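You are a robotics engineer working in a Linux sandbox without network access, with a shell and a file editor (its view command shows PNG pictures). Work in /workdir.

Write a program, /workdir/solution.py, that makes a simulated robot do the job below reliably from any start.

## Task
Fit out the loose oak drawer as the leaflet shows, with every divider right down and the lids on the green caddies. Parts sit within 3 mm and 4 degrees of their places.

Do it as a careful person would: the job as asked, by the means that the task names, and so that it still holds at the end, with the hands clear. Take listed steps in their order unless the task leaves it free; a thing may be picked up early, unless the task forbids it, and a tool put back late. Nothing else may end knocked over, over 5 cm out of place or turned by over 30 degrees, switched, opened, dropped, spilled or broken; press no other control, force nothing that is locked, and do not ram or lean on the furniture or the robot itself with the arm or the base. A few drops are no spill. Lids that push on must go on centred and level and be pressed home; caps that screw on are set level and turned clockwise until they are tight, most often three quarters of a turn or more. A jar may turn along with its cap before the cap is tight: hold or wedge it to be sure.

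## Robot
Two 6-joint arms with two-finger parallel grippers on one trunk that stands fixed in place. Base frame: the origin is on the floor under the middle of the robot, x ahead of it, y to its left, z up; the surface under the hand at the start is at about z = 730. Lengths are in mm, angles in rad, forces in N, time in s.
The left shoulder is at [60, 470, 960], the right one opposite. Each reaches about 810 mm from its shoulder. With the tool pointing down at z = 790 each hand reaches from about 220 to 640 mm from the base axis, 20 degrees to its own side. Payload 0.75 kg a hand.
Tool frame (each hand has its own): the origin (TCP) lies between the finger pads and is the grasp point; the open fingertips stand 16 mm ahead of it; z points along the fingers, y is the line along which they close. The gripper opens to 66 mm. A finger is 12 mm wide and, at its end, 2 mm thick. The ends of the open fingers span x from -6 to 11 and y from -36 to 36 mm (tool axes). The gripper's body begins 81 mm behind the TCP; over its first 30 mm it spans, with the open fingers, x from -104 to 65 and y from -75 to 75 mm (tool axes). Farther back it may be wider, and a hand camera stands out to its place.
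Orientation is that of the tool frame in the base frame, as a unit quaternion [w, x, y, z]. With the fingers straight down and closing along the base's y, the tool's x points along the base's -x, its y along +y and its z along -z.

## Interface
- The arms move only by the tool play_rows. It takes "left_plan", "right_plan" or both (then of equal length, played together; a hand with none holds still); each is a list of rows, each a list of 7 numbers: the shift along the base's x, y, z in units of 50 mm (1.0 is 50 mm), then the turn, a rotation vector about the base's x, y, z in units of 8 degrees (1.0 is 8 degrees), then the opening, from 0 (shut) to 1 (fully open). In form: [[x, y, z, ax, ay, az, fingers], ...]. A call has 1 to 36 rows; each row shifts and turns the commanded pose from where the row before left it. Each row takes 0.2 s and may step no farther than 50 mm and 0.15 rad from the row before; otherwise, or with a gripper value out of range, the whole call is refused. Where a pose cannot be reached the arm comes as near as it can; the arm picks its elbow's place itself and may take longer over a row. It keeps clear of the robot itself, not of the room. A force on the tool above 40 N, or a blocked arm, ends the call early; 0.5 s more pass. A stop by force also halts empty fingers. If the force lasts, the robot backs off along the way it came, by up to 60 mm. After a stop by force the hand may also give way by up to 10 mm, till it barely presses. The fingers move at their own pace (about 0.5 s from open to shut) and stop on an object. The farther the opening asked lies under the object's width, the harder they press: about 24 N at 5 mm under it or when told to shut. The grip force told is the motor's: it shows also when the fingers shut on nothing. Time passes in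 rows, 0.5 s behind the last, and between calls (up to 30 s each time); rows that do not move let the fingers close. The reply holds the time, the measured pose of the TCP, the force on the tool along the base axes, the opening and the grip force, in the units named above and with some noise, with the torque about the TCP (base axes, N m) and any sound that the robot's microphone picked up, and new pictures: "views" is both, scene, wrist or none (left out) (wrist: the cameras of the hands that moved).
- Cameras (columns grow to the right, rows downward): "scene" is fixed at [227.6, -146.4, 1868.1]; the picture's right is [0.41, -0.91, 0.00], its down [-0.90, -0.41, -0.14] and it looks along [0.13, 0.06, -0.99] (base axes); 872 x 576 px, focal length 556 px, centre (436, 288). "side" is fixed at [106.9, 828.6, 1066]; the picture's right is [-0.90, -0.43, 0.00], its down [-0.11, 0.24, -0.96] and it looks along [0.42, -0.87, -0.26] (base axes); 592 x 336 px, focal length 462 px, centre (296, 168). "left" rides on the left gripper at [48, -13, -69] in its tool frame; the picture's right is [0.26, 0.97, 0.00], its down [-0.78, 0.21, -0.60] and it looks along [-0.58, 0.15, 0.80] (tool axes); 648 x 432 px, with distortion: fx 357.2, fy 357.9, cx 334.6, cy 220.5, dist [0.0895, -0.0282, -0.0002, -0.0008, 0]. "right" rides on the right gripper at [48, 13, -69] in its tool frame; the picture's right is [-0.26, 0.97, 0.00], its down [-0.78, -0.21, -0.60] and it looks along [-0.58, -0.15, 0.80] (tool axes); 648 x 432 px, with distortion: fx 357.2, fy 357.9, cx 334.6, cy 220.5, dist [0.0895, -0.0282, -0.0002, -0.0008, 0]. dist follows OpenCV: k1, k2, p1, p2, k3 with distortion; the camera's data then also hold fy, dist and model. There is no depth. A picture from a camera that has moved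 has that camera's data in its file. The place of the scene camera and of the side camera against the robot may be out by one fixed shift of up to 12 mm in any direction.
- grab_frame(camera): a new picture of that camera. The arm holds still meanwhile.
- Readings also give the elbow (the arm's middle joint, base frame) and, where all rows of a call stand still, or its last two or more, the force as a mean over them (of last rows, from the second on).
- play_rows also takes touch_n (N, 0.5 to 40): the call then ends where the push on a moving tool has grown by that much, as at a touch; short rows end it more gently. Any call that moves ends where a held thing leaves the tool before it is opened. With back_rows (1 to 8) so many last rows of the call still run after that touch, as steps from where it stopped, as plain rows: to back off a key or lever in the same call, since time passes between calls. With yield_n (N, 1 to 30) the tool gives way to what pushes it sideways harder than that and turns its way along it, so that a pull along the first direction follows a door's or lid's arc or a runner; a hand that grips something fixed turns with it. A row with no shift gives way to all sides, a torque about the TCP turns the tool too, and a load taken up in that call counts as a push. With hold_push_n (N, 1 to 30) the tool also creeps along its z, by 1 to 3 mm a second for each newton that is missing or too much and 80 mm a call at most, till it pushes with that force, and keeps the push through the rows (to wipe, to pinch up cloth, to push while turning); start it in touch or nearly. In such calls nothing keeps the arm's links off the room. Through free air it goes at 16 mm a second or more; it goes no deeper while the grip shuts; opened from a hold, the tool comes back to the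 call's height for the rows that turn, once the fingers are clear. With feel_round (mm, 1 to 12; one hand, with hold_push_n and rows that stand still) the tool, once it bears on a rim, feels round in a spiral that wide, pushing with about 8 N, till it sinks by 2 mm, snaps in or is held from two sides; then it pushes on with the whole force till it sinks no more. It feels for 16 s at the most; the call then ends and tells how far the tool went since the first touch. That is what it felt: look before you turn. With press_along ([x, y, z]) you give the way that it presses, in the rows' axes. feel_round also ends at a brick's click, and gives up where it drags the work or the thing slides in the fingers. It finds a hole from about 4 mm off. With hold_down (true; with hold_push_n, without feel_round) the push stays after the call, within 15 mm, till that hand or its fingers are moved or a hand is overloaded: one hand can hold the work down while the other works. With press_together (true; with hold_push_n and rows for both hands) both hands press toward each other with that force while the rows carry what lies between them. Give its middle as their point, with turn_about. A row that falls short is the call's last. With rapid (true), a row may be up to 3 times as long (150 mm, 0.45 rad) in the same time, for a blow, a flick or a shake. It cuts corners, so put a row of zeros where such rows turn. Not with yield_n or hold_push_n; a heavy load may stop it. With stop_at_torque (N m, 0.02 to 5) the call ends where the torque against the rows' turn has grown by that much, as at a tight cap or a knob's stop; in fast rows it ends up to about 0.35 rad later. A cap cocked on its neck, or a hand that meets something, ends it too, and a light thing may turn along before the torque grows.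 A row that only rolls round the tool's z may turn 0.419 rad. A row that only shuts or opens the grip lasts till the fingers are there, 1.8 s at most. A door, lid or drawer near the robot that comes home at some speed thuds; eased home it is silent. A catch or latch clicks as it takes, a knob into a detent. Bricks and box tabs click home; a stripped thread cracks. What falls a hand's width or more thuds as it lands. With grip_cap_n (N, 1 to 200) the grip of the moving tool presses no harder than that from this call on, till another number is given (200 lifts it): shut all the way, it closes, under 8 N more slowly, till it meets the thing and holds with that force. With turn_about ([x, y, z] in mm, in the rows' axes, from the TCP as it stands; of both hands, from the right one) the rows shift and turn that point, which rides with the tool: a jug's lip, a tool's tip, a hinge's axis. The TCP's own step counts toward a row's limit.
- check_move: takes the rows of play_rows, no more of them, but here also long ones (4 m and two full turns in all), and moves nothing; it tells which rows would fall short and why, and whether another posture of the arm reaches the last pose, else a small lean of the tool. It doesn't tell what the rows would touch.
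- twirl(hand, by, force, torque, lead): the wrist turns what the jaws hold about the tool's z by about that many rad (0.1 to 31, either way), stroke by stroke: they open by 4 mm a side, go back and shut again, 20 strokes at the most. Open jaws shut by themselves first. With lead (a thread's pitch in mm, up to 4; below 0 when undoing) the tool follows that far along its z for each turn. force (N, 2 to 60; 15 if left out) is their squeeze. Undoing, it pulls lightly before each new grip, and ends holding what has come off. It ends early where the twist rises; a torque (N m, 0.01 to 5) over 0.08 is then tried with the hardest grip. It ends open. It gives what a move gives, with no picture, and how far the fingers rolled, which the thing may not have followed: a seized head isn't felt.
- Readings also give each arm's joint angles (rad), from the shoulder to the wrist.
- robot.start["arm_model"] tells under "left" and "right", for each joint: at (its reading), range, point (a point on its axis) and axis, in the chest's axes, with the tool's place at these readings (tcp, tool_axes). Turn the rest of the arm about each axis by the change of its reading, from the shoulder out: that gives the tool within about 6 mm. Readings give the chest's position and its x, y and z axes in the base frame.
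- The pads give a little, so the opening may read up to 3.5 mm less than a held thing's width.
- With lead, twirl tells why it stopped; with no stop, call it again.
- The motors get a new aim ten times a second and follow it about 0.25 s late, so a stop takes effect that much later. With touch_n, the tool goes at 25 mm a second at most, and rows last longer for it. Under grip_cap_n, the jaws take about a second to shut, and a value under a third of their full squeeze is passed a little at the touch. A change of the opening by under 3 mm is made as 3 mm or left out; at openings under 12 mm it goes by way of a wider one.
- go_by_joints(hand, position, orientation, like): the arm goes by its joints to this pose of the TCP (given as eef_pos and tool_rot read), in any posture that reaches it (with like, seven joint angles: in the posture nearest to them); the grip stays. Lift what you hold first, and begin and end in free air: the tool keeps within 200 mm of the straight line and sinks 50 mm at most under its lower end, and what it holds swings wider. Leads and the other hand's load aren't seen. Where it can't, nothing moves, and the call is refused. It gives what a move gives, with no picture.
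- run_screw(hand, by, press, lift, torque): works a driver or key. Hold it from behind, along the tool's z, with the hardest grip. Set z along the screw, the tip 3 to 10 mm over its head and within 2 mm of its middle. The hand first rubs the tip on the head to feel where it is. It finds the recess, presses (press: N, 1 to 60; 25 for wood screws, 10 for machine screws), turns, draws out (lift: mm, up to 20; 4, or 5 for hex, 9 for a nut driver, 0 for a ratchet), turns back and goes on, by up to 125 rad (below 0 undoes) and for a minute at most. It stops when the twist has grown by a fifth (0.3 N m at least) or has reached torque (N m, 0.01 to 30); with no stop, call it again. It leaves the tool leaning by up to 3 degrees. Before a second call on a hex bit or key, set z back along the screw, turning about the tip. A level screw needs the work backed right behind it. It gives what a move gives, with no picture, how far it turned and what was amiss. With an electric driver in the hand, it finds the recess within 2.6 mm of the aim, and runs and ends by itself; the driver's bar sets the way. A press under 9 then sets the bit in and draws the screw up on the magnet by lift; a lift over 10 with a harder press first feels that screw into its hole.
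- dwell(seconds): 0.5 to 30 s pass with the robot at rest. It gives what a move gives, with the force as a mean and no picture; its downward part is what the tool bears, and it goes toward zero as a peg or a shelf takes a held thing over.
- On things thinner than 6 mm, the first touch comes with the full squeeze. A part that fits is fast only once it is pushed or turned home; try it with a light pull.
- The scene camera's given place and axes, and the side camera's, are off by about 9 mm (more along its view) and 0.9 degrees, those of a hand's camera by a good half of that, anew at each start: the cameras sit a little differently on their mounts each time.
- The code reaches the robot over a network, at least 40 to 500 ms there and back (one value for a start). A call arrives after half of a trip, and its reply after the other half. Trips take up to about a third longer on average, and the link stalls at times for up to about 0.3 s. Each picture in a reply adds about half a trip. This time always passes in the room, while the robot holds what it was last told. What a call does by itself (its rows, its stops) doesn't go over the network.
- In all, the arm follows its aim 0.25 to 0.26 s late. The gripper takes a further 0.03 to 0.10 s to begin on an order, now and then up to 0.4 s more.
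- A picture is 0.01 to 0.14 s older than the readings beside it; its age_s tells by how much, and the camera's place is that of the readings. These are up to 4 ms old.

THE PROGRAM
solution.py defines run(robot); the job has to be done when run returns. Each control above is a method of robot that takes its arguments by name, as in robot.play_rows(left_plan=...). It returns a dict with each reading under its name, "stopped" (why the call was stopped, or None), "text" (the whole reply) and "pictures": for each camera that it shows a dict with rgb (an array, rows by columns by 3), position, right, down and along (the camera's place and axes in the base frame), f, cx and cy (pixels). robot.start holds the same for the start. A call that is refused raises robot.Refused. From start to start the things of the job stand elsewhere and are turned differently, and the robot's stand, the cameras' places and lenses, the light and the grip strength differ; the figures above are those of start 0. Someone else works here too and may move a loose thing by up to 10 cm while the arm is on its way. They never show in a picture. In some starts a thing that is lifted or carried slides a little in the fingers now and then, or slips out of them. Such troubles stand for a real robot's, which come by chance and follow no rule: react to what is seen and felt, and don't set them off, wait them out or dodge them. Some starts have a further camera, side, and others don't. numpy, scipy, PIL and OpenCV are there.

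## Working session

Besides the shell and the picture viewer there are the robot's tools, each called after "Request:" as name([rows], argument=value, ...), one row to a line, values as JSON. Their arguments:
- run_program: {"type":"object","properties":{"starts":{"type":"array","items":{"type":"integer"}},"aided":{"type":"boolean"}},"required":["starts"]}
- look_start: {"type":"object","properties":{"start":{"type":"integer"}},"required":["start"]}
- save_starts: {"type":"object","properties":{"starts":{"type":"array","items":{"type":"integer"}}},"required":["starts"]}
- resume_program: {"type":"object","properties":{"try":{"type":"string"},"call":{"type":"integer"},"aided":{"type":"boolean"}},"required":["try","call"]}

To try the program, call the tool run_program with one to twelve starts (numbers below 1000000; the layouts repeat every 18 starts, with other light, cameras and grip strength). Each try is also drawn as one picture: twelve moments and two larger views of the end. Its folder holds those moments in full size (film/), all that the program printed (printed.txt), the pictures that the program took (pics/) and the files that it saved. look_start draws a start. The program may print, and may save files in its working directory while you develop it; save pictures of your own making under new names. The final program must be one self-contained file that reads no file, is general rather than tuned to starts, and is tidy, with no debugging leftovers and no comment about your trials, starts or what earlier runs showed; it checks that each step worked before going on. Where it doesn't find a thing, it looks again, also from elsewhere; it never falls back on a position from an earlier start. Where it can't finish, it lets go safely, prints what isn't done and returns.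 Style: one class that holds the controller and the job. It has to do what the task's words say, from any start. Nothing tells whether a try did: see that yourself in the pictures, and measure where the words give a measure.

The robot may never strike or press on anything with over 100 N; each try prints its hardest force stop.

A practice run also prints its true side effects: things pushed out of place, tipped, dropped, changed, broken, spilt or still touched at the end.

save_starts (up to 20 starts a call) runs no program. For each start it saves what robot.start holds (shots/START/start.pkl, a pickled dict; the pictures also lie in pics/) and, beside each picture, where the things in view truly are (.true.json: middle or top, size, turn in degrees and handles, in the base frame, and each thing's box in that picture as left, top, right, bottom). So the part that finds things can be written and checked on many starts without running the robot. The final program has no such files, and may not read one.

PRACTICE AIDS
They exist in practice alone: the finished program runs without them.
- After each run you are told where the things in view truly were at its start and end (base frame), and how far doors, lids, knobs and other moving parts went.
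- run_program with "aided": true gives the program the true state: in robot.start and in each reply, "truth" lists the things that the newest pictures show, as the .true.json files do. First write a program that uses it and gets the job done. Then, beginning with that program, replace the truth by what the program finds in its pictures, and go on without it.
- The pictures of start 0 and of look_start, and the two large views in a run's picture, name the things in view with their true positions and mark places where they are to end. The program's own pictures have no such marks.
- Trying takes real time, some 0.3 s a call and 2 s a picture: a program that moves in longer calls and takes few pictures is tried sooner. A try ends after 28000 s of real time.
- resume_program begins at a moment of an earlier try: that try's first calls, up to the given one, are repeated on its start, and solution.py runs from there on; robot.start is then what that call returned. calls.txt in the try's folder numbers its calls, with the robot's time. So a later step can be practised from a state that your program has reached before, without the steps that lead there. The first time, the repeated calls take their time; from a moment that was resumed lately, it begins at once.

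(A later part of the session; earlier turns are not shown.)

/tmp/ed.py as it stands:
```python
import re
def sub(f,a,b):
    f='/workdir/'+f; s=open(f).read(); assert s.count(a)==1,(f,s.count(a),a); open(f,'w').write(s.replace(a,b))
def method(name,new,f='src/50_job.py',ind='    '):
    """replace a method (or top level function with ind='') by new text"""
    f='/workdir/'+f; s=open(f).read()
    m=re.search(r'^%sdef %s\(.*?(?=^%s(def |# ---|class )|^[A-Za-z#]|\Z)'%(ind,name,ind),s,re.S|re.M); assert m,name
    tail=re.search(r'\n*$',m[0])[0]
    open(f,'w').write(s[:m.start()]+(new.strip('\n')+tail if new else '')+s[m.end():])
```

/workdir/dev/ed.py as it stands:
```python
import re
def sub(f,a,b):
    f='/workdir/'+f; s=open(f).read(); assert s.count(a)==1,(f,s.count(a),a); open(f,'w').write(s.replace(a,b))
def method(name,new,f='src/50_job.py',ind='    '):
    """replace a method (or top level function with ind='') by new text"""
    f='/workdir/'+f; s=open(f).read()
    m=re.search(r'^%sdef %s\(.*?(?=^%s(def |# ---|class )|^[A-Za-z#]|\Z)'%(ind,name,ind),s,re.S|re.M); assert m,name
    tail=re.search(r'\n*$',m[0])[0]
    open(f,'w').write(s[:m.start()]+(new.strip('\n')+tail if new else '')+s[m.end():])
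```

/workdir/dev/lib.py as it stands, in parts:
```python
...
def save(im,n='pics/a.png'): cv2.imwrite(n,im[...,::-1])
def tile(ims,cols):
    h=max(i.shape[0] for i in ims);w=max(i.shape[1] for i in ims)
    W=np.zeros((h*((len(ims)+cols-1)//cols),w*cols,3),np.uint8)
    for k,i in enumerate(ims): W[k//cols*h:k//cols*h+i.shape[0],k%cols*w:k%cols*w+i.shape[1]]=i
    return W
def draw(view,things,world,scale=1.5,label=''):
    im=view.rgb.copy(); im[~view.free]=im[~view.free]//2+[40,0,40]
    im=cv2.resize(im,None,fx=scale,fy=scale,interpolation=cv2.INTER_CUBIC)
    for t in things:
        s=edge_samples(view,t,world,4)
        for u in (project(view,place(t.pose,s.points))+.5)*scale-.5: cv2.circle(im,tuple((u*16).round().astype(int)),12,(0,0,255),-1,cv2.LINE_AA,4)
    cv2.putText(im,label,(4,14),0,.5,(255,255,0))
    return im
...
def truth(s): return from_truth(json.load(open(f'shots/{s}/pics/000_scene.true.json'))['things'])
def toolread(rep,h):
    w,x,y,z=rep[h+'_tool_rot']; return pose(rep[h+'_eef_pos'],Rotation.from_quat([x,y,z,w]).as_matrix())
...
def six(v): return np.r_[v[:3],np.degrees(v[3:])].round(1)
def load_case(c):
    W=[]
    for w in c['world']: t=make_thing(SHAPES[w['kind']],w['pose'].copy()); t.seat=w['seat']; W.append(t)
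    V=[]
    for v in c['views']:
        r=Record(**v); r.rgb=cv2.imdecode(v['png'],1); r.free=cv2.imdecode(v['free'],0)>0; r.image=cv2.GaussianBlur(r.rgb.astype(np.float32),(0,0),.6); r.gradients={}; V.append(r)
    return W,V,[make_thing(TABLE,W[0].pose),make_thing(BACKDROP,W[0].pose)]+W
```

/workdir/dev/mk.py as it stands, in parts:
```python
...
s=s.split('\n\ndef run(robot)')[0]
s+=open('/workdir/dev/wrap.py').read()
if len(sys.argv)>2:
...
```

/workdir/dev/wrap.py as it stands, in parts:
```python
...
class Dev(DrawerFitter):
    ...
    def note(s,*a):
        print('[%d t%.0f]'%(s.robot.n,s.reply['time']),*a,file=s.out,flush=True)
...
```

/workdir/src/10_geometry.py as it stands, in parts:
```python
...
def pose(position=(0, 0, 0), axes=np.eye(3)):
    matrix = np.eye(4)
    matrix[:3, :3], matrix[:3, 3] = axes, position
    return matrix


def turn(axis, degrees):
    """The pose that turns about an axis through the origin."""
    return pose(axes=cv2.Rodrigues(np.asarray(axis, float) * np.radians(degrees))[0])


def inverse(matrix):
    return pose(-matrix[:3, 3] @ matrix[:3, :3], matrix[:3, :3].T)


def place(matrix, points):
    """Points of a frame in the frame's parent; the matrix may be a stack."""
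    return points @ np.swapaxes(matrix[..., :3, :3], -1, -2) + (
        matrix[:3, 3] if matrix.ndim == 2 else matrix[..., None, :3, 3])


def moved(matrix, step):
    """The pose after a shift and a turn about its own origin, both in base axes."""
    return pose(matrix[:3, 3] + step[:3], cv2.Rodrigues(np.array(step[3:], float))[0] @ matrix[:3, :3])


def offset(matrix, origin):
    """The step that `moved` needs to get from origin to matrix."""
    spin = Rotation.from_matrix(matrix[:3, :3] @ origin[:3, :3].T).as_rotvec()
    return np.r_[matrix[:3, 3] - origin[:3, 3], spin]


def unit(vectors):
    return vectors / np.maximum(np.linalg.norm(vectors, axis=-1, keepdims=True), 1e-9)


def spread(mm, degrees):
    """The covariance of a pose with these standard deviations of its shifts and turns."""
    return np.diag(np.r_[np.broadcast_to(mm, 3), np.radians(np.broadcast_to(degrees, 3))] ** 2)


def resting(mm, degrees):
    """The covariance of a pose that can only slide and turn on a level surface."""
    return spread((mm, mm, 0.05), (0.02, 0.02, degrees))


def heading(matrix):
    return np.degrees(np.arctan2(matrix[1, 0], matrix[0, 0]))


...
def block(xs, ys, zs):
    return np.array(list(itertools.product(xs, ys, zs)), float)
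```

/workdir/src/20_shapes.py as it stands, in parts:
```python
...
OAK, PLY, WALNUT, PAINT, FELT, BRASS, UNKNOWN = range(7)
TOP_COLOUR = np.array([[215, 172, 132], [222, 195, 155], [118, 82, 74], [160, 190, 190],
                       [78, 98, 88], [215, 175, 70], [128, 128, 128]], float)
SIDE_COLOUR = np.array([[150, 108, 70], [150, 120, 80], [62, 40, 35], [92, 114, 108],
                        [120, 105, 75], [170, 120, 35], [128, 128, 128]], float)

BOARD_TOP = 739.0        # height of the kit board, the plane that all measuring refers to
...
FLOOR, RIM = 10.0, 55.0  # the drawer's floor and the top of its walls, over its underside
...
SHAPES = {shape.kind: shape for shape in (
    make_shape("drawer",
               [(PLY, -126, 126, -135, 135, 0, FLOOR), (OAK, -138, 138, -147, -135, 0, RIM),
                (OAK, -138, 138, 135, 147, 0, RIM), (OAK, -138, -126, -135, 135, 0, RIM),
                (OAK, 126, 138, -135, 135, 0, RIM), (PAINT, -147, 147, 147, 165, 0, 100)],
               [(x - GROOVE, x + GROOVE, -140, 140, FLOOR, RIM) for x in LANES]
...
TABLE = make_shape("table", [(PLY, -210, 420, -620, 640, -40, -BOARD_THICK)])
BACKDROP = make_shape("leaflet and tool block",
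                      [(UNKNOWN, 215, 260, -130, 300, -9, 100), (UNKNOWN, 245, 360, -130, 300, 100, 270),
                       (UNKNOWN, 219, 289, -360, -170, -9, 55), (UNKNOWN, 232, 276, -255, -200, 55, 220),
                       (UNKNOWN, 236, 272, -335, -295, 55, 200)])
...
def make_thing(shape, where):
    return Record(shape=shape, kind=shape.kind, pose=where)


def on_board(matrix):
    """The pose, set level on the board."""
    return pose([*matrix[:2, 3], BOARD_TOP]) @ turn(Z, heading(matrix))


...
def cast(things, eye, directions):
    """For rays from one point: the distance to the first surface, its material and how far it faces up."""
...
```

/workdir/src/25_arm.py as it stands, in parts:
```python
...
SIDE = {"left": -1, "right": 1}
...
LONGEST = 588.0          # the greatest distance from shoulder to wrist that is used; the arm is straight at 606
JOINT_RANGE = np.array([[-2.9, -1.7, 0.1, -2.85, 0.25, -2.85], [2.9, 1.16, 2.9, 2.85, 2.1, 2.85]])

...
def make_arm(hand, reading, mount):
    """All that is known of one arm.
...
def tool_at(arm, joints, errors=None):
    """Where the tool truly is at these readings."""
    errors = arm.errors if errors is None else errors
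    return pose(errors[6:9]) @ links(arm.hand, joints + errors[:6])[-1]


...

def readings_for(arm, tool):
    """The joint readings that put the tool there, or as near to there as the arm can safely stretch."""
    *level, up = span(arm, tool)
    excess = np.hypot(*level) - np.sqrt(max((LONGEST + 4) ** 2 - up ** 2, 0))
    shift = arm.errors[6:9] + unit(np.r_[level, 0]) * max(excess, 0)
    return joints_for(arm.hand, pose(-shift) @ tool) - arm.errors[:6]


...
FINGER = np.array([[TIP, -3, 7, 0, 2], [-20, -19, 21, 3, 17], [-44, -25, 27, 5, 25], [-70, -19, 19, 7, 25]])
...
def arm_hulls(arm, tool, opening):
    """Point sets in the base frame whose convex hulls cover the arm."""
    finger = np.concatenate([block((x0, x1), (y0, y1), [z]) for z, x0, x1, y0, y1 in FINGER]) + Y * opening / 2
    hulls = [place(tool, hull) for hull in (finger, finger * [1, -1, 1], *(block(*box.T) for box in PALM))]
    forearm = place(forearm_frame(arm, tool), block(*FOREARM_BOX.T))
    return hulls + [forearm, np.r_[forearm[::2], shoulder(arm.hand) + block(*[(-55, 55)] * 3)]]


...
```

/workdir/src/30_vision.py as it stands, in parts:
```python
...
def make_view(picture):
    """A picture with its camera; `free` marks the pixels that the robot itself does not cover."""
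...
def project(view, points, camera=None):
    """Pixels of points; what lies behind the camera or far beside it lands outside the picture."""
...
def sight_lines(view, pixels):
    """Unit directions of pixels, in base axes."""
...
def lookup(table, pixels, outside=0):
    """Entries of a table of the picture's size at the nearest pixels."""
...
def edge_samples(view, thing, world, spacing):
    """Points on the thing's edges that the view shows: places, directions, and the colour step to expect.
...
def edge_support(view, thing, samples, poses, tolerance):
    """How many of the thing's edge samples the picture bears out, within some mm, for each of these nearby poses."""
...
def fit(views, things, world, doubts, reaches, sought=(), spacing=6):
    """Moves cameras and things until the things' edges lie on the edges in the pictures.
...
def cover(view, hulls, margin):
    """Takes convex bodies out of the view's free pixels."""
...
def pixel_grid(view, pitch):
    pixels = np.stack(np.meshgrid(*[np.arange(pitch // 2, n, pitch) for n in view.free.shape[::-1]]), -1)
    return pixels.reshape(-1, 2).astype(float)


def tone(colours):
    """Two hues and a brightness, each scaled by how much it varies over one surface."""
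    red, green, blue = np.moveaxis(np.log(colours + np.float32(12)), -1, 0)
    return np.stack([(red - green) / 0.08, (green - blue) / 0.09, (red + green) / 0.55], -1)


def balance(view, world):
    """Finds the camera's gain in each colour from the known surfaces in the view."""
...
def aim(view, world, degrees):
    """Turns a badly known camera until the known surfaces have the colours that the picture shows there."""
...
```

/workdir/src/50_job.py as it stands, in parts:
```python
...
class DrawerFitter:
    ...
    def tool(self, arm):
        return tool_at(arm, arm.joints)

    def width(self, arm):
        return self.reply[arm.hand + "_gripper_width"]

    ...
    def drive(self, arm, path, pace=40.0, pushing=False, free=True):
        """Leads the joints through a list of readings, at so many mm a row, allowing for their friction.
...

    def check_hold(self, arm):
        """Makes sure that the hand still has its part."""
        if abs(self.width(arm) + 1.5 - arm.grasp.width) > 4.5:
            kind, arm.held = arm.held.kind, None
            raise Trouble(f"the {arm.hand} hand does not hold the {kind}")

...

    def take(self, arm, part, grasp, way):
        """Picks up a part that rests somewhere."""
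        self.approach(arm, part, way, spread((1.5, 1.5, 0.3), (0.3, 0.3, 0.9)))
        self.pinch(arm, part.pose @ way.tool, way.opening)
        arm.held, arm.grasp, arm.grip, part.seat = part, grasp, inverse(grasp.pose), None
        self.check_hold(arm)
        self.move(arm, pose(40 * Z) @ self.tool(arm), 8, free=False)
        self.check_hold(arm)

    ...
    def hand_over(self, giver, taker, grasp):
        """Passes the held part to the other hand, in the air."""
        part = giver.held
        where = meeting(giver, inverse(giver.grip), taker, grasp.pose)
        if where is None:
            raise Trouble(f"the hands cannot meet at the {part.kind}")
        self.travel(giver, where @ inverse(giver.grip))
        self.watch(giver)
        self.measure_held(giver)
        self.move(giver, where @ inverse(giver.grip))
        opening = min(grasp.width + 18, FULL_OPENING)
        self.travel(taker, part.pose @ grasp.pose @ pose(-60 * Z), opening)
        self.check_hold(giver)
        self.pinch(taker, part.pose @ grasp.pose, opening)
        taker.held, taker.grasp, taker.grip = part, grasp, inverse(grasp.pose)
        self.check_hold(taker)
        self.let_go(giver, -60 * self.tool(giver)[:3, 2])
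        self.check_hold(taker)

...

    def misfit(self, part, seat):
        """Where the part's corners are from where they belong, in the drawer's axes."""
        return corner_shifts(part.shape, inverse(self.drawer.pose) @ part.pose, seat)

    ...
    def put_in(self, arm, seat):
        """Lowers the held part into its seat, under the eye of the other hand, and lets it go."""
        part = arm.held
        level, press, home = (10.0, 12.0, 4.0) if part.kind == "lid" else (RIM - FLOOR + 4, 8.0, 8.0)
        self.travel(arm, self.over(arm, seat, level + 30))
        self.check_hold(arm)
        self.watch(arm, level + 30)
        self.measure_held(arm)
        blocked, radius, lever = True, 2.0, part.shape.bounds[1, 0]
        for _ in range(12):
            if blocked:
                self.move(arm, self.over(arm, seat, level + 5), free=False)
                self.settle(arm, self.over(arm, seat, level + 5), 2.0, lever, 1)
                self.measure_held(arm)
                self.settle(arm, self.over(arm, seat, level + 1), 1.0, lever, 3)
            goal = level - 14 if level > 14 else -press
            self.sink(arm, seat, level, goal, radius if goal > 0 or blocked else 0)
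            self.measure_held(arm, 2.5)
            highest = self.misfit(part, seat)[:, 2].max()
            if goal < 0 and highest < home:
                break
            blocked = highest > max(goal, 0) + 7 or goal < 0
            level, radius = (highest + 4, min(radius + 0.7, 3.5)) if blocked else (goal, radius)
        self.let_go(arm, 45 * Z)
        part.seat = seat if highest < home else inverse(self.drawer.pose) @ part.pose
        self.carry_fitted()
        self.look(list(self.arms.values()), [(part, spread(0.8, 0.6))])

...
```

View /workdir/pics/a.png

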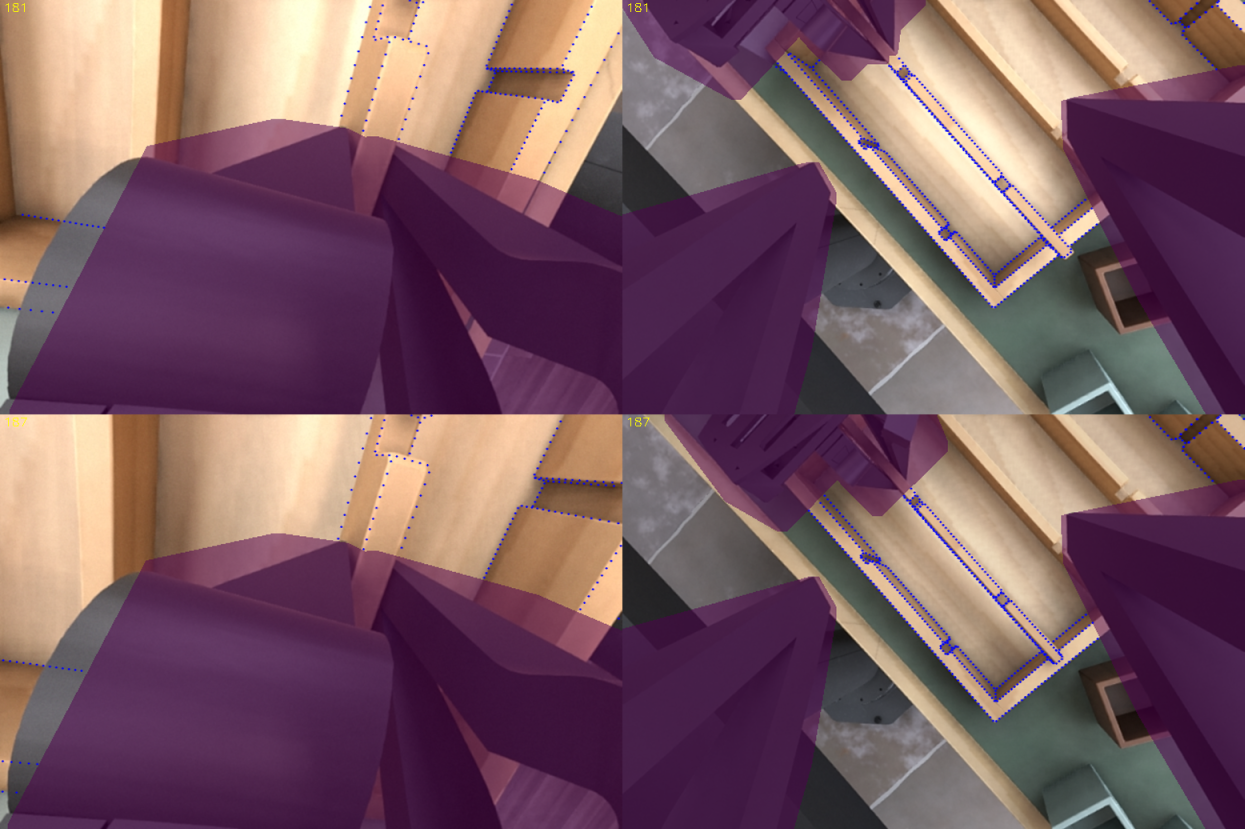

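```bash
cd /workdir; python3 - <<'E'
exec(open('/workdir/dev/ed.py').read())
sub('src/25_arm.py','''JOINT_RANGE =''','''STIFFNESS = np.array([145, 300, 300, 50, 90, 6]) * 1e3   # of the joints, N mm a rad
JOINT_RANGE =''')
sub('src/25_arm.py','''def readings_for(''','''def give(arm, force):
    """How far the joints have to be led on for the tool to push with this force, and no other."""
    spots = np.array([tool_at(arm, joints)[:3, 3] for joints in arm.joints + 1e-5 * np.eye(7, 6)])
    return (spots[:-1] - spots[-1]) @ force / 1e-5 / STIFFNESS


def readings_for(''')
sub('src/25_arm.py','''(y0, y1), [z]) for z, x0, x1, y0, y1 in FINGER]) + Y * opening / 2
    hulls''','''(y0, 1.3 * y1), [z]) for z, x0, x1, y0, y1 in FINGER]) + Y * opening / 2
    hulls''')
sub('src/50_job.py','''    def misfit(''','''    def press(self, arm, newtons):
        self.drive(arm, [arm.joints + give(arm, -newtons * Z)], 7, pushing=True)

    def misfit(''')
sub('src/50_job.py','''(10.0, 12.0, 4.0) if part.kind == "lid" else (RIM - FLOOR + 4, 8.0, 8.0)''','''(10.0, 16.0, 3.5) if part.kind == "lid" else (RIM - FLOOR + 4, 8.0, 8.0)''')
sub('src/50_job.py','level, press, home','level, force, home')
sub('src/50_job.py','else -press','else -3')
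sub('src/50_job.py','''            if goal < 0 and highest < home:
                break''','''            if goal < 0 and highest < home:
                self.press(arm, force)
                break''')
sub('src/50_job.py','''        arm.held, arm.grasp, arm.grip, part.seat = part, grasp, inverse(grasp.pose), None
        self.check_hold(arm)
''','''        part.seat = None
        self.note_hold(arm, part, grasp, way.tool)
''')
sub('src/50_job.py','''        taker.held, taker.grasp, taker.grip = part, grasp, inverse(grasp.pose)
        self.check_hold(taker)
''','''        self.note_hold(taker, part, grasp, grasp.pose)
''')
sub('src/50_job.py','''    def take(self''','''    def note_hold(self, arm, part, grasp, meant):
        """Notes how a part lies in the shut fingers, which have lined it up with their pads."""
        miss = offset(inverse(part.pose @ meant) @ self.tool(arm), np.eye(4)) * [1, 0, 1, 0, 1, 0]
        arm.held, arm.grasp, arm.grip = part, grasp, inverse(grasp.pose @ moved(np.eye(4), miss))
        self.check_hold(arm)

    def take(self''')
sub('dev/wrap.py','''    def check_hold(''','''    def note_hold(s,arm,part,grasp,meant):
        s.note('  pinch miss',six(offset(inverse(part.pose@meant)@s.tool(arm),np.eye(4))),s.width(arm)); super().note_hold(arm,part,grasp,meant)
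    def check_hold(''')
E
cat > dev/t30.py <<'E'
# colour statistics
exec(open('dev/lib.py').read())
import collections
def scene_case(s):
    st=pickle.load(open(f'shots/{s}/start.pkl','rb')); v=make_view(st['pictures']['scene']); T=truth(s)
    for t in T:
        if t.tilt>80: t.pose=t.pose@turn(X,90)
    b=[t for t in T if t.kind=='board'][0]; d=[t for t in T if t.kind=='drawer'][0]
    for h in SIDE:
        P=toolread(st,h); cover(v,arm_hulls(make_arm(h,P,np.eye(4)),P,66),14)
    world=[make_thing(TABLE,b.pose),make_thing(BACKDROP,b.pose)]+T
    aim(v,world,3); balance(v,world); fit([v],[b,d],world,[(v,spread(12,1))],(12,9,7,6,4,3,2,1.5,1.5))
    return v,world
if __name__=='__main__' and len(sys.argv)==1:
  V=[]
  for s in range(18): v,w=scene_case(s); V.append(('s',v,w))
  for run in ('015_start0','015_start17','019_start5','021_start6','021_start7'):
    for c in pickle.load(open('cases/%s.pkl'%run,'rb'))[4:40:3]:
        W,vs,world=load_case(c)
        for v in vs:
            balance(v,world); fit([v],W[:2],world,[(v,v.doubt)],(6,4,3,2)); v.gradients={}
            if v.agree>.7 and not c['held']: V.append(('h',v,world))
  S=collections.defaultdict(list)
  for n,(k,v,world) in enumerate(V):
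    px=pixel_grid(v,2 if k=='s' else 4); shp=tuple(len(np.arange((2 if k=='s' else 4)//2,m,2 if k=='s' else 4)) for m in v.free.shape)
    r,m,u=cast(world,v.pose[:3,3],sight_lines(v,px)); code=(m*2+(u<.6)).reshape(shp).astype(np.uint8); K=np.ones((2,2) if k=='s' else (3,3),np.uint8)
    ok=((cv2.erode(code,K)==cv2.dilate(code,K)).ravel())&lookup(v.free,px); col=lookup(v.image,px)/v.gain
    for c in range(12):
        x=col[ok&(code.ravel()==c)]
        if len(x)>8: S[k,c].append((n,x[np.random.default_rng(0).integers(len(x),size=300)]))
  pickle.dump(S,open('/tmp/S.pkl','wb'))
  N='OAK PLY WALNUT PAINT FELT BRASS'.split()
  def f(x): r,g,b=np.log(x.T+12); return np.c_[r-g,g-b,(r+g)/2]
  for (k,c),L in sorted(S.items(),key=lambda kv:kv[0][::-1]):
    A=np.concatenate([x for _,x in L]); F=f(A); M=np.array([np.median(f(x),0) for _,x in L])
    print(k,N[c//2],'ts'[c%2],len(L),np.median(A,0).round(),np.median(F,0),'sd',1.48*np.median(abs(F-np.median(F,0)),0),'between',M.std(0),'L',np.percentile(F[:,2],[5,95]))
E
timeout 500 python3 dev/t30.py
```

```text
h OAK t 24 [220. 193. 150.] [0.15 0.24 5.39] sd [0.04 0.03 0.14] between [0.04 0.02 0.1 ] L [5.13 5.62]
s OAK t 18 [215. 179. 140.] [0.18 0.23 5.34] sd [0.02 0.02 0.13] between [0.01 0.01 0.05] L [5.05 5.53]
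h OAK s 21 [129.  95.  60.] [0.24 0.37 4.81] sd [0.11 0.12 0.36] between [0.07 0.08 0.27] L [4.18 5.29]
s OAK s 18 [112.  82.  52.] [0.26 0.35 4.68] sd [0.09 0.1  0.22] between [0.04 0.05 0.15] L [4.16 5.09]
h PLY t 24 [219. 201. 162.] [0.1 0.2 5.4] sd [0.04 0.03 0.13] between [0.03 0.02 0.08] L [5.  5.6]
s PLY t 18 [219. 197. 159.] [0.11 0.2  5.39] sd [0.03 0.03 0.15] between [0.01 0.   0.03] L [4.78 5.6 ]
h PLY s 1 [55. 44. 26.] [0.15 0.39 4.12] sd [0.03 0.03 0.28] between [0. 0. 0.] L [3.73 4.39]
s PLY s 1 [74. 57. 36.] [0.2  0.35 4.35] sd [0.04 0.09 0.31] between [0. 0. 0.] L [4.04 4.86]
h WALNUT t 6 [123.  95.  79.] [0.24 0.15 4.79] sd [0.04 0.03 0.1 ] between [0.02 0.02 0.08] L [4.48 4.92]
s WALNUT t 18 [126. 100.  85.] [0.22 0.13 4.83] sd [0.04 0.03 0.16] between [0.02 0.01 0.09] L [4.51 5.  ]
h WALNUT s 18 [40. 28. 19.] [0.28 0.24 3.82] sd [0.06 0.08 0.43] between [0.04 0.06 0.27] L [3.09 4.37]
s WALNUT s 18 [47. 33. 23.] [0.28 0.22 3.94] sd [0.07 0.06 0.28] between [0.02 0.03 0.18] L [3.28 4.5 ]
h PAINT t 10 [189. 219. 222.] [-0.14 -0.    5.37] sd [0.02 0.01 0.15] between [0.02 0.01 0.13] L [5.18 5.61]
s PAINT t 17 [190. 212. 208.] [-0.1   0.02  5.36] sd [0.01 0.01 0.08] between [0.01 0.01 0.07] L [5.14 5.53]
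h PAINT s 22 [69. 79. 71.] [-0.15  0.06  4.46] sd [0.07 0.05 0.46] between [0.05 0.04 0.39] L [3.77 5.25]
s PAINT s 18 [79. 87. 78.] [-0.1   0.07  4.55] sd [0.06 0.03 0.46] between [0.03 0.02 0.25] L [4.09 5.28]
h FELT t 23 [82. 99. 89.] [-0.16  0.11  4.63] sd [0.04 0.02 0.2 ] between [0.03 0.01 0.12] L [4.16 4.93]
s FELT t 18 [ 90. 104.  92.] [-0.12  0.11  4.69] sd [0.02 0.02 0.18] between [0.01 0.01 0.08] L [4.19 4.9 ]
h BRASS t 4 [107.  91.  68.] [0.03 0.44 4.67] sd [0.17 0.33 0.63] between [0.08 0.18 0.51] L [4.16 5.62]
s BRASS t 16 [229. 199. 127.] [0.08 0.37 5.43] sd [0.1  0.18 0.32] between [0.06 0.09 0.29] L [4.31 5.72]
h BRASS s 2 [62. 66. 36.] [0.19 0.4  4.3 ] sd [0.42 0.45 0.37] between [0.29 0.36 0.25] L [4.   4.84]
s BRASS s 2 [151. 109.  70.] [0.21 0.3  4.95] sd [0.11 0.08 0.31] between [0.02 0.05 0.13] L [4.1  5.26]
```

```bash
cd /workdir; python3 - <<'E'
exec(open('/workdir/dev/ed.py').read())
sub('src/20_shapes.py','''TOP_COLOUR = np.array([[215, 172, 132], [222, 195, 155], [118, 82, 74], [160, 190, 190],
                       [78, 98, 88], [215, 175, 70], [128, 128, 128]], float)
SIDE_COLOUR = np.array([[150, 108, 70], [150, 120, 80], [62, 40, 35], [92, 114, 108],
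                        [120, 105, 75], [170, 120, 35], [128, 128, 128]], float)''','''TOP_COLOUR = np.array([[217, 184, 143], [219, 198, 159], [124, 96, 81], [186, 212, 211],
                       [85, 101, 90], [200, 165, 85], [115, 110, 100]], float)
SIDE_COLOUR = np.array([[132, 97, 62], [120, 94, 60], [48, 34, 24], [80, 92, 84],
                        [110, 90, 62], [150, 112, 50], [115, 110, 100]], float)''')
sub('src/20_shapes.py','kind=shape.kind, pose=where)','kind=shape.kind, pose=where, seat=None)')
E
cat > src/32_finding.py <<'E'


# ---------------------------------------------------------------- finding things anywhere

# How far the tone of each material's top and sides strays, in the units of `tone`.
TONE_SPREAD = np.array([[[0.55, 0.42, 0.8], [1.0, 0.9, 1.5]]] * 5 + [[[1.5, 2.6, 1.8]] * 2, [[2.0, 1.8, 2.6]] * 2])


def sweep(view, thing, world, mm, degrees):
    """Slides and turns a big thing over a wide range to where the picture shows its edges."""
    for count, tolerance in ((12, mm / 14), (6, 3.0)):
        steps = np.linspace(-1, 1, 2 * count + 1)
        poses = np.array([pose([x * mm, y * mm, 0]) @ thing.pose @ turn(Z, angle * degrees)
                          for x, y, angle in block(steps, steps, steps[::2])])
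        samples = edge_samples(view, thing, world, 25)
        thing.pose = poses[np.concatenate([edge_support(view, thing, samples, some, tolerance)
                                           for some in np.array_split(poses, 8)]).argmax()]
        mm, degrees = mm / 8, degrees / 5


def make_evidence(view, world):
    """A coarser view that tells for each pixel how badly each surface, and how badly the known one, explains it."""
    shrink = 2 if view.dist.any() else 1
    image = cv2.resize(view.rgb.astype(np.float32), None, fx=1 / shrink, fy=1 / shrink, interpolation=cv2.INTER_AREA)
    coarse = Record(pose=view.pose, focal=view.focal / shrink, centre=(view.centre + 0.5) / shrink - 0.5, dist=view.dist,
                    free=view.free[::shrink, ::shrink] & (image.min(2) < 252))
    usual, tones = tone(np.stack([TOP_COLOUR, SIDE_COLOUR], 1)).reshape(-1, 3), tone(image / view.gain.astype(np.float32))
    coarse.costs = np.stack([np.minimum((((tones - mean) / width) ** 2).sum(2) / 2 + np.log(width).sum(), 7)
                             for mean, width in zip(usual.astype(np.float32),
                                                    TONE_SPREAD.reshape(-1, 3).astype(np.float32))], 2)
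    coarse.rays = sight_lines(coarse, pixel_grid(coarse, 1))
    coarse.depth, coarse.surface = np.full(coarse.free.shape, np.inf), np.full(coarse.free.shape, 2 * UNKNOWN, np.uint8)
    explain(coarse, world)
    coarse.free &= np.isfinite(coarse.depth)
    return coarse


def explain(evidence, things):
    """Adds things to what is known in a view. Their blurred outlines tell nothing about other things."""
    depth, material, up = (values.reshape(evidence.free.shape)
                           for values in cast(things, evidence.pose[:3, 3], evidence.rays))
    evidence.surface = np.where(depth < evidence.depth, 2 * material + (up < 0.6), evidence.surface).astype(np.uint8)
    evidence.depth = np.minimum(depth, evidence.depth)
    known = np.take_along_axis(evidence.costs, evidence.surface[..., None], 2)[..., 0]
    outline = cv2.morphologyEx(evidence.surface, cv2.MORPH_GRADIENT, np.ones((3, 3), np.uint8)) > 0
    evidence.known = np.where(outline, np.minimum(known, evidence.costs.min(2) + 1), known)


def surface_samples(shape, random, count=130):
    """Random points on a part, with their normals, their materials, and whether they lie over a hollow."""
    sizes = shape.solids[:, 1] - shape.solids[:, 0]
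    areas = (sizes.prod(1, keepdims=True) / sizes).ravel()
    solid, axis = np.divmod(random.choice(len(areas), count, p=areas / areas.sum()), 3)
    share, sides = random.random((count, 3)), np.arange(count) % 2
    share[np.arange(count), axis] = sides
    points, normals = shape.solids[solid, 0] + share * sizes[solid], np.eye(3)[axis] * (2 * sides - 1)[:, None]

    def inside(boxes, depth):
        return (np.abs((points - depth * normals)[:, None] - boxes.mean(1)) <= np.ptp(boxes, axis=1) / 2).all(2)

    bare, under = ~inside(shape.solids, -0.1).any(1), inside(shape.boxes, 0.1)
    return Record(points=points[bare], normals=normals[bare], hollow=~under.any(1)[bare],
                  materials=shape.materials[under.argmax(1)][bare], area=2 * areas.sum() / count)


def colour_support(evidences, samples, poses):
    """For each pose of a part: by how much it would explain the pictures better, and how much of it they show."""
    support, shown = np.zeros((2, len(poses)))
    for evidence in evidences:
        some = np.flatnonzero(lookup(evidence.near, project(evidence, poses[:, :3, 3])))
        points, normals = place(poses[some], samples.points), samples.normals @ poses[some, :3, :3].transpose(0, 2, 1)
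        rays = evidence.pose[:3, 3] - points
        distance = np.linalg.norm(rays, axis=2)
        column, row = np.moveaxis(np.clip(np.rint(project(evidence, points)).astype(int), 0,
                                          np.array(evidence.free.shape[::-1]) - 1), 2, 0)
        weight = np.maximum((rays * normals).sum(2), 0) / distance * samples.area
        weight *= evidence.free[row, column] & (distance < evidence.depth[row, column] + 3)
        surface = 2 * samples.materials + (samples.hollow | (normals[..., 2] < 0.6))
        support[some] += (weight * np.clip(evidence.known[row, column] - evidence.costs[row, column, surface], -5, 5)).sum(1)
        shown[some] += weight.sum(1)
    return support, shown


def ground_of(world, board):
    """A function that gives the height of the known things at points, a little inside their outlines."""
    origin, eye = board.pose[:2, 3] - [260, 660], board.pose[:3, 3] + 1e6 * Z
    spots = block(origin[0] + 2.5 * np.arange(290), origin[1] + 2.5 * np.arange(540), [BOARD_TOP])
    heights = (eye[2] - cast(world, eye, unit(spots - eye))[0] * unit(eye - spots)[:, 2]).reshape(290, 540).T
    heights = cv2.erode(np.maximum(heights, 0).astype(np.float32), np.ones((3, 3), np.uint8))
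    return lambda points: lookup(heights, (points[..., :2] - origin) / 2.5)


def hunt(shape, evidences, ground, random):
    """The resting pose of a part that best explains colours which nothing known explains; None if there is none."""
    def rest(poses):
        points = place(poses, shape.outline)
        poses[:, 2, 3] += (ground(points) - points[..., 2]).max(1)
        return poses

    def turns(mm, count, tilting):
        spins = random.normal(size=(count, 3)) * np.minimum(mm / levers, 0.5)
        return Rotation.from_rotvec(spins * (random.random((count, 1)) < tilting)).as_matrix()

    samples, sizes = surface_samples(shape, random), np.ptp(shape.solids[0], axis=0) / 2
    levers, main = np.sqrt(sizes @ sizes - sizes ** 2), 2 * shape.materials[0]
    clues = []
    for evidence in evidences:
        odd = (evidence.known - evidence.costs[..., main:main + 2].min(2) > 3) & evidence.free
        evidence.near = cv2.distanceTransform(np.uint8(~odd), cv2.DIST_L1, 3) < 150
        rays = evidence.rays[odd.ravel()]
        clues.append(np.c_[evidence.pose[:3, 3] + rays * evidence.depth[odd][:, None], rays])
    clues = np.concatenate(clues)
    clues = clues[(np.abs(ground(clues) - clues[:, 2]) < 60) & (clues[:, 5] < -0.2)]
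    if len(clues) < 10:
        return None
    count = 5000
    spots, rays = np.split(random.choice(clues, count), 2, axis=1)
    angles = np.c_[random.uniform(0, 360, count), random.choice([0, 90, 180], count, p=[0.6, 0.3, 0.1])]
    poses = np.tile(np.eye(4), (count, 1, 1))
    poses[:, :3, :3] = Rotation.from_euler("ZX", angles, degrees=True).as_matrix() @ turns(22, count, 0.3)
    arms = (poses[:, :3, :3] @ random.choice(samples.points, count)[..., None])[..., 0]
    poses[:, :3, 3] = spots - arms
    heights = rest(poses)[:, 2, 3] + arms[:, 2]
    poses[:, :3, 3] = spots + rays * ((heights - spots[:, 2]) / rays[:, 2])[:, None] - arms
    for mm, kept in ((14, 60), (9, 40), (6, 25), (4, 12), (2.5, 6), (1.5, 4), (0, 1)):
        support, shown = colour_support(evidences, samples, rest(poses))
        tilted = np.abs(poses[:, 2, :3]).max(1) < 0.99999
        order = np.argsort(0.25 * shown * tilted - support)[:kept]
        if mm:
            poses = np.resize(poses[order], (700, 4, 4))
            size = mm * random.choice([0.3, 0.6, 1], 700) * (np.arange(700) >= kept)
            yaws = Rotation.from_rotvec(np.outer(random.normal(size=700) * size / levers.max(), Z)).as_matrix()
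            poses[:, :3, :3] = yaws @ poses[:, :3, :3] @ turns(size[:, None], 700, 0.3)
            shifts = random.normal(size=(700, 3, 1)) * (size[:, None] * np.sqrt(sizes / sizes.max()).clip(0.4))[..., None]
            poses[:, :3, 3] += (poses[:, :3, :3] @ shifts)[..., 0]
    found = make_thing(shape, poses[order[0]])
    found.support, found.shown = support[order[0]], shown[order[0]]
    return found


def tell_notches(views, part, world, kinds):
    """Gives a divider the kind and the way round whose notches the pictures bear out; returns by what margin."""
    results = []
    for kind, flip in itertools.product(kinds, (np.eye(4), turn(Z, 180), turn(X, 180), turn(Y, 180))):
        if flip[0, 0] > 0 or len(SHAPES[kind].symmetries) == 1:
            variant = make_thing(SHAPES[kind], part.pose @ flip)
            score = 0.0
            for view in views:
                samples = edge_samples(view, variant, [variant] + [thing for thing in world if thing is not part], 3)
                if len(samples.points):
                    score += edge_support(view, variant, samples, variant.pose[None], 0.8)[0]
            results.append((score, variant))
    results.sort(key=lambda result: -result[0])
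    part.shape, part.kind, part.pose = results[0][1].shape, results[0][1].kind, results[0][1].pose
    return results[0][0] - results[1][0]
E
cat > dev/t31.py <<'E'
# scene-only detection on the saved starts
exec(open('dev/lib.py').read())
import time
def judge(found,T,dz=0):
    out=[]
    for f in found:
        same=[t for t in T if t.shape.bounds.tolist()==f.shape.bounds.tolist() and t.shape.materials[0]==f.shape.materials[0]]
        t=min(same,key=lambda t:np.linalg.norm(t.pose[:3,3]-f.pose[:3,3])); e=np.linalg.norm(t.pose[:3,3]-f.pose[:3,3])
        tl=np.degrees(np.arccos(min(1,abs(f.pose[2,2])))); ya=(heading(f.pose)-heading(t.pose)); p=90 if 'div' not in f.kind else 180; ya=(ya+p/2)%p-p/2
        ok=e<6 and abs(ya)<7 and abs(tl-min(t.tilt,180-t.tilt))<10
        out.append('%.1f'%(f.support/f.shown) if ok else '<%s e%.0f y%.0f t%.0f/%d q%.1f/%d>'%(f.kind[:7],e,ya,tl,t.tilt,f.support/f.shown,f.shown))
    return ' '.join(out)
def scene_world(st):
    v=make_view(st['pictures']['scene'])
    for h in SIDE:
        P=toolread(st,h); cover(v,arm_hulls(make_arm(h,P,np.eye(4)),P,66),14)
    b=make_thing(SHAPES['board'],pose([500,-40,BOARD_TOP])); tb=make_thing(TABLE,b.pose)
    sweep(v,b,[b,tb],140,10); tb.pose=b.pose
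    d=make_thing(SHAPES['drawer'],b.pose); world=[make_thing(BACKDROP,b.pose),tb,b,d]
    sweep(v,d,world,130,14); balance(v,world)
    fit([v],[b,d],world,[(v,spread(10,1)),(d,resting(8,3))],(7,6,4,3,2,1.5,1.5)); d.pose=on_board(d.pose); balance(v,world)
    return v,world
KINDS=['lane divider']*3+['long divider']+['green caddy']*2+['walnut caddy']*2+['lid']*2+['short divider']*2
if len(sys.argv)>1 and sys.argv[1].isdigit():
  ims=[]
  for s in map(int,sys.argv[1:]):
    t0=time.time(); st=pickle.load(open(f'shots/{s}/start.pkl','rb')); v,world=scene_world(st); b,d=world[2:]
    T=truth(s); M=b.pose@inverse([t for t in T if t.kind=='board'][0].pose)
    for t in T: t.pose=M@t.pose
    t1=time.time(); ev=[make_evidence(v,world)]; rnd=np.random.default_rng(0); found=[]
    for k in KINDS:
        f=hunt(SHAPES[k],ev,ground_of(world,b),rnd)
        if f is not None: found.append(f)
        if f is not None and f.support>.8*f.shown: world.append(f); explain(ev[0],[f])
    print(s,'%.2f %.2f'%(b.agree,d.agree),six(offset(d.pose,[t for t in T if t.kind=='drawer'][0].pose))[[0,1,5]],'%.0f+%.0fs'%(t1-t0,time.time()-t1),judge(found,T))
    ims.append(draw(v,[b,d]+found,world,1.5)[50:750,200:1250]); v.gradients={}
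  save(tile(ims[:2],1))
E
timeout 500 python3 dev/t31.py 0 13
```

```text
0 0.96 0.88 [-0.3  0.3  0.1] 1+11s <lane di e310 y15 t85/0 q2.8/7589> <lane di e285 y83 t68/0 q2.4/8480> <lane di e490 y89 t30/0 q2.4/8653> <long di e259 y-25 t31/0 q2.1/6277> <green c e916 y38 t54/0 q4.6/4006> <green c e57 y-39 t0/0 q2.8/5692> <walnut  e85 y-29 t20/0 q3.6/4803> <walnut  e198 y-9 t15/0 q3.6/6330> <lid e83 y-11 t46/0 q2.5/2872> <lid e284 y-21 t0/0 q2.2/3519> 4.1 <short d e157 y39 t88/0 q3.7/1540>
13 0.87 0.94 [-0.5  0.  -0.1] 1+11s <lane di e58 y0 t13/0 q3.9/3808> <lane di e510 y13 t38/0 q3.4/4928> <lane di e477 y-40 t90/0 q2.2/5502> 4.5 <green c e955 y-44 t67/0 q5.0/3940> <green c e743 y-9 t0/0 q3.5/5326> <walnut  e818 y-3 t20/0 q3.9/4294> <walnut  e14 y-10 t0/0 q3.6/5680> <lid e179 y-7 t83/0 q3.3/2735> <lid e1024 y1 t70/0 q3.2/2315> <short d e237 y88 t56/0 q3.7/1954> <short d e825 y72 t46/56 q3.0/2414>
```

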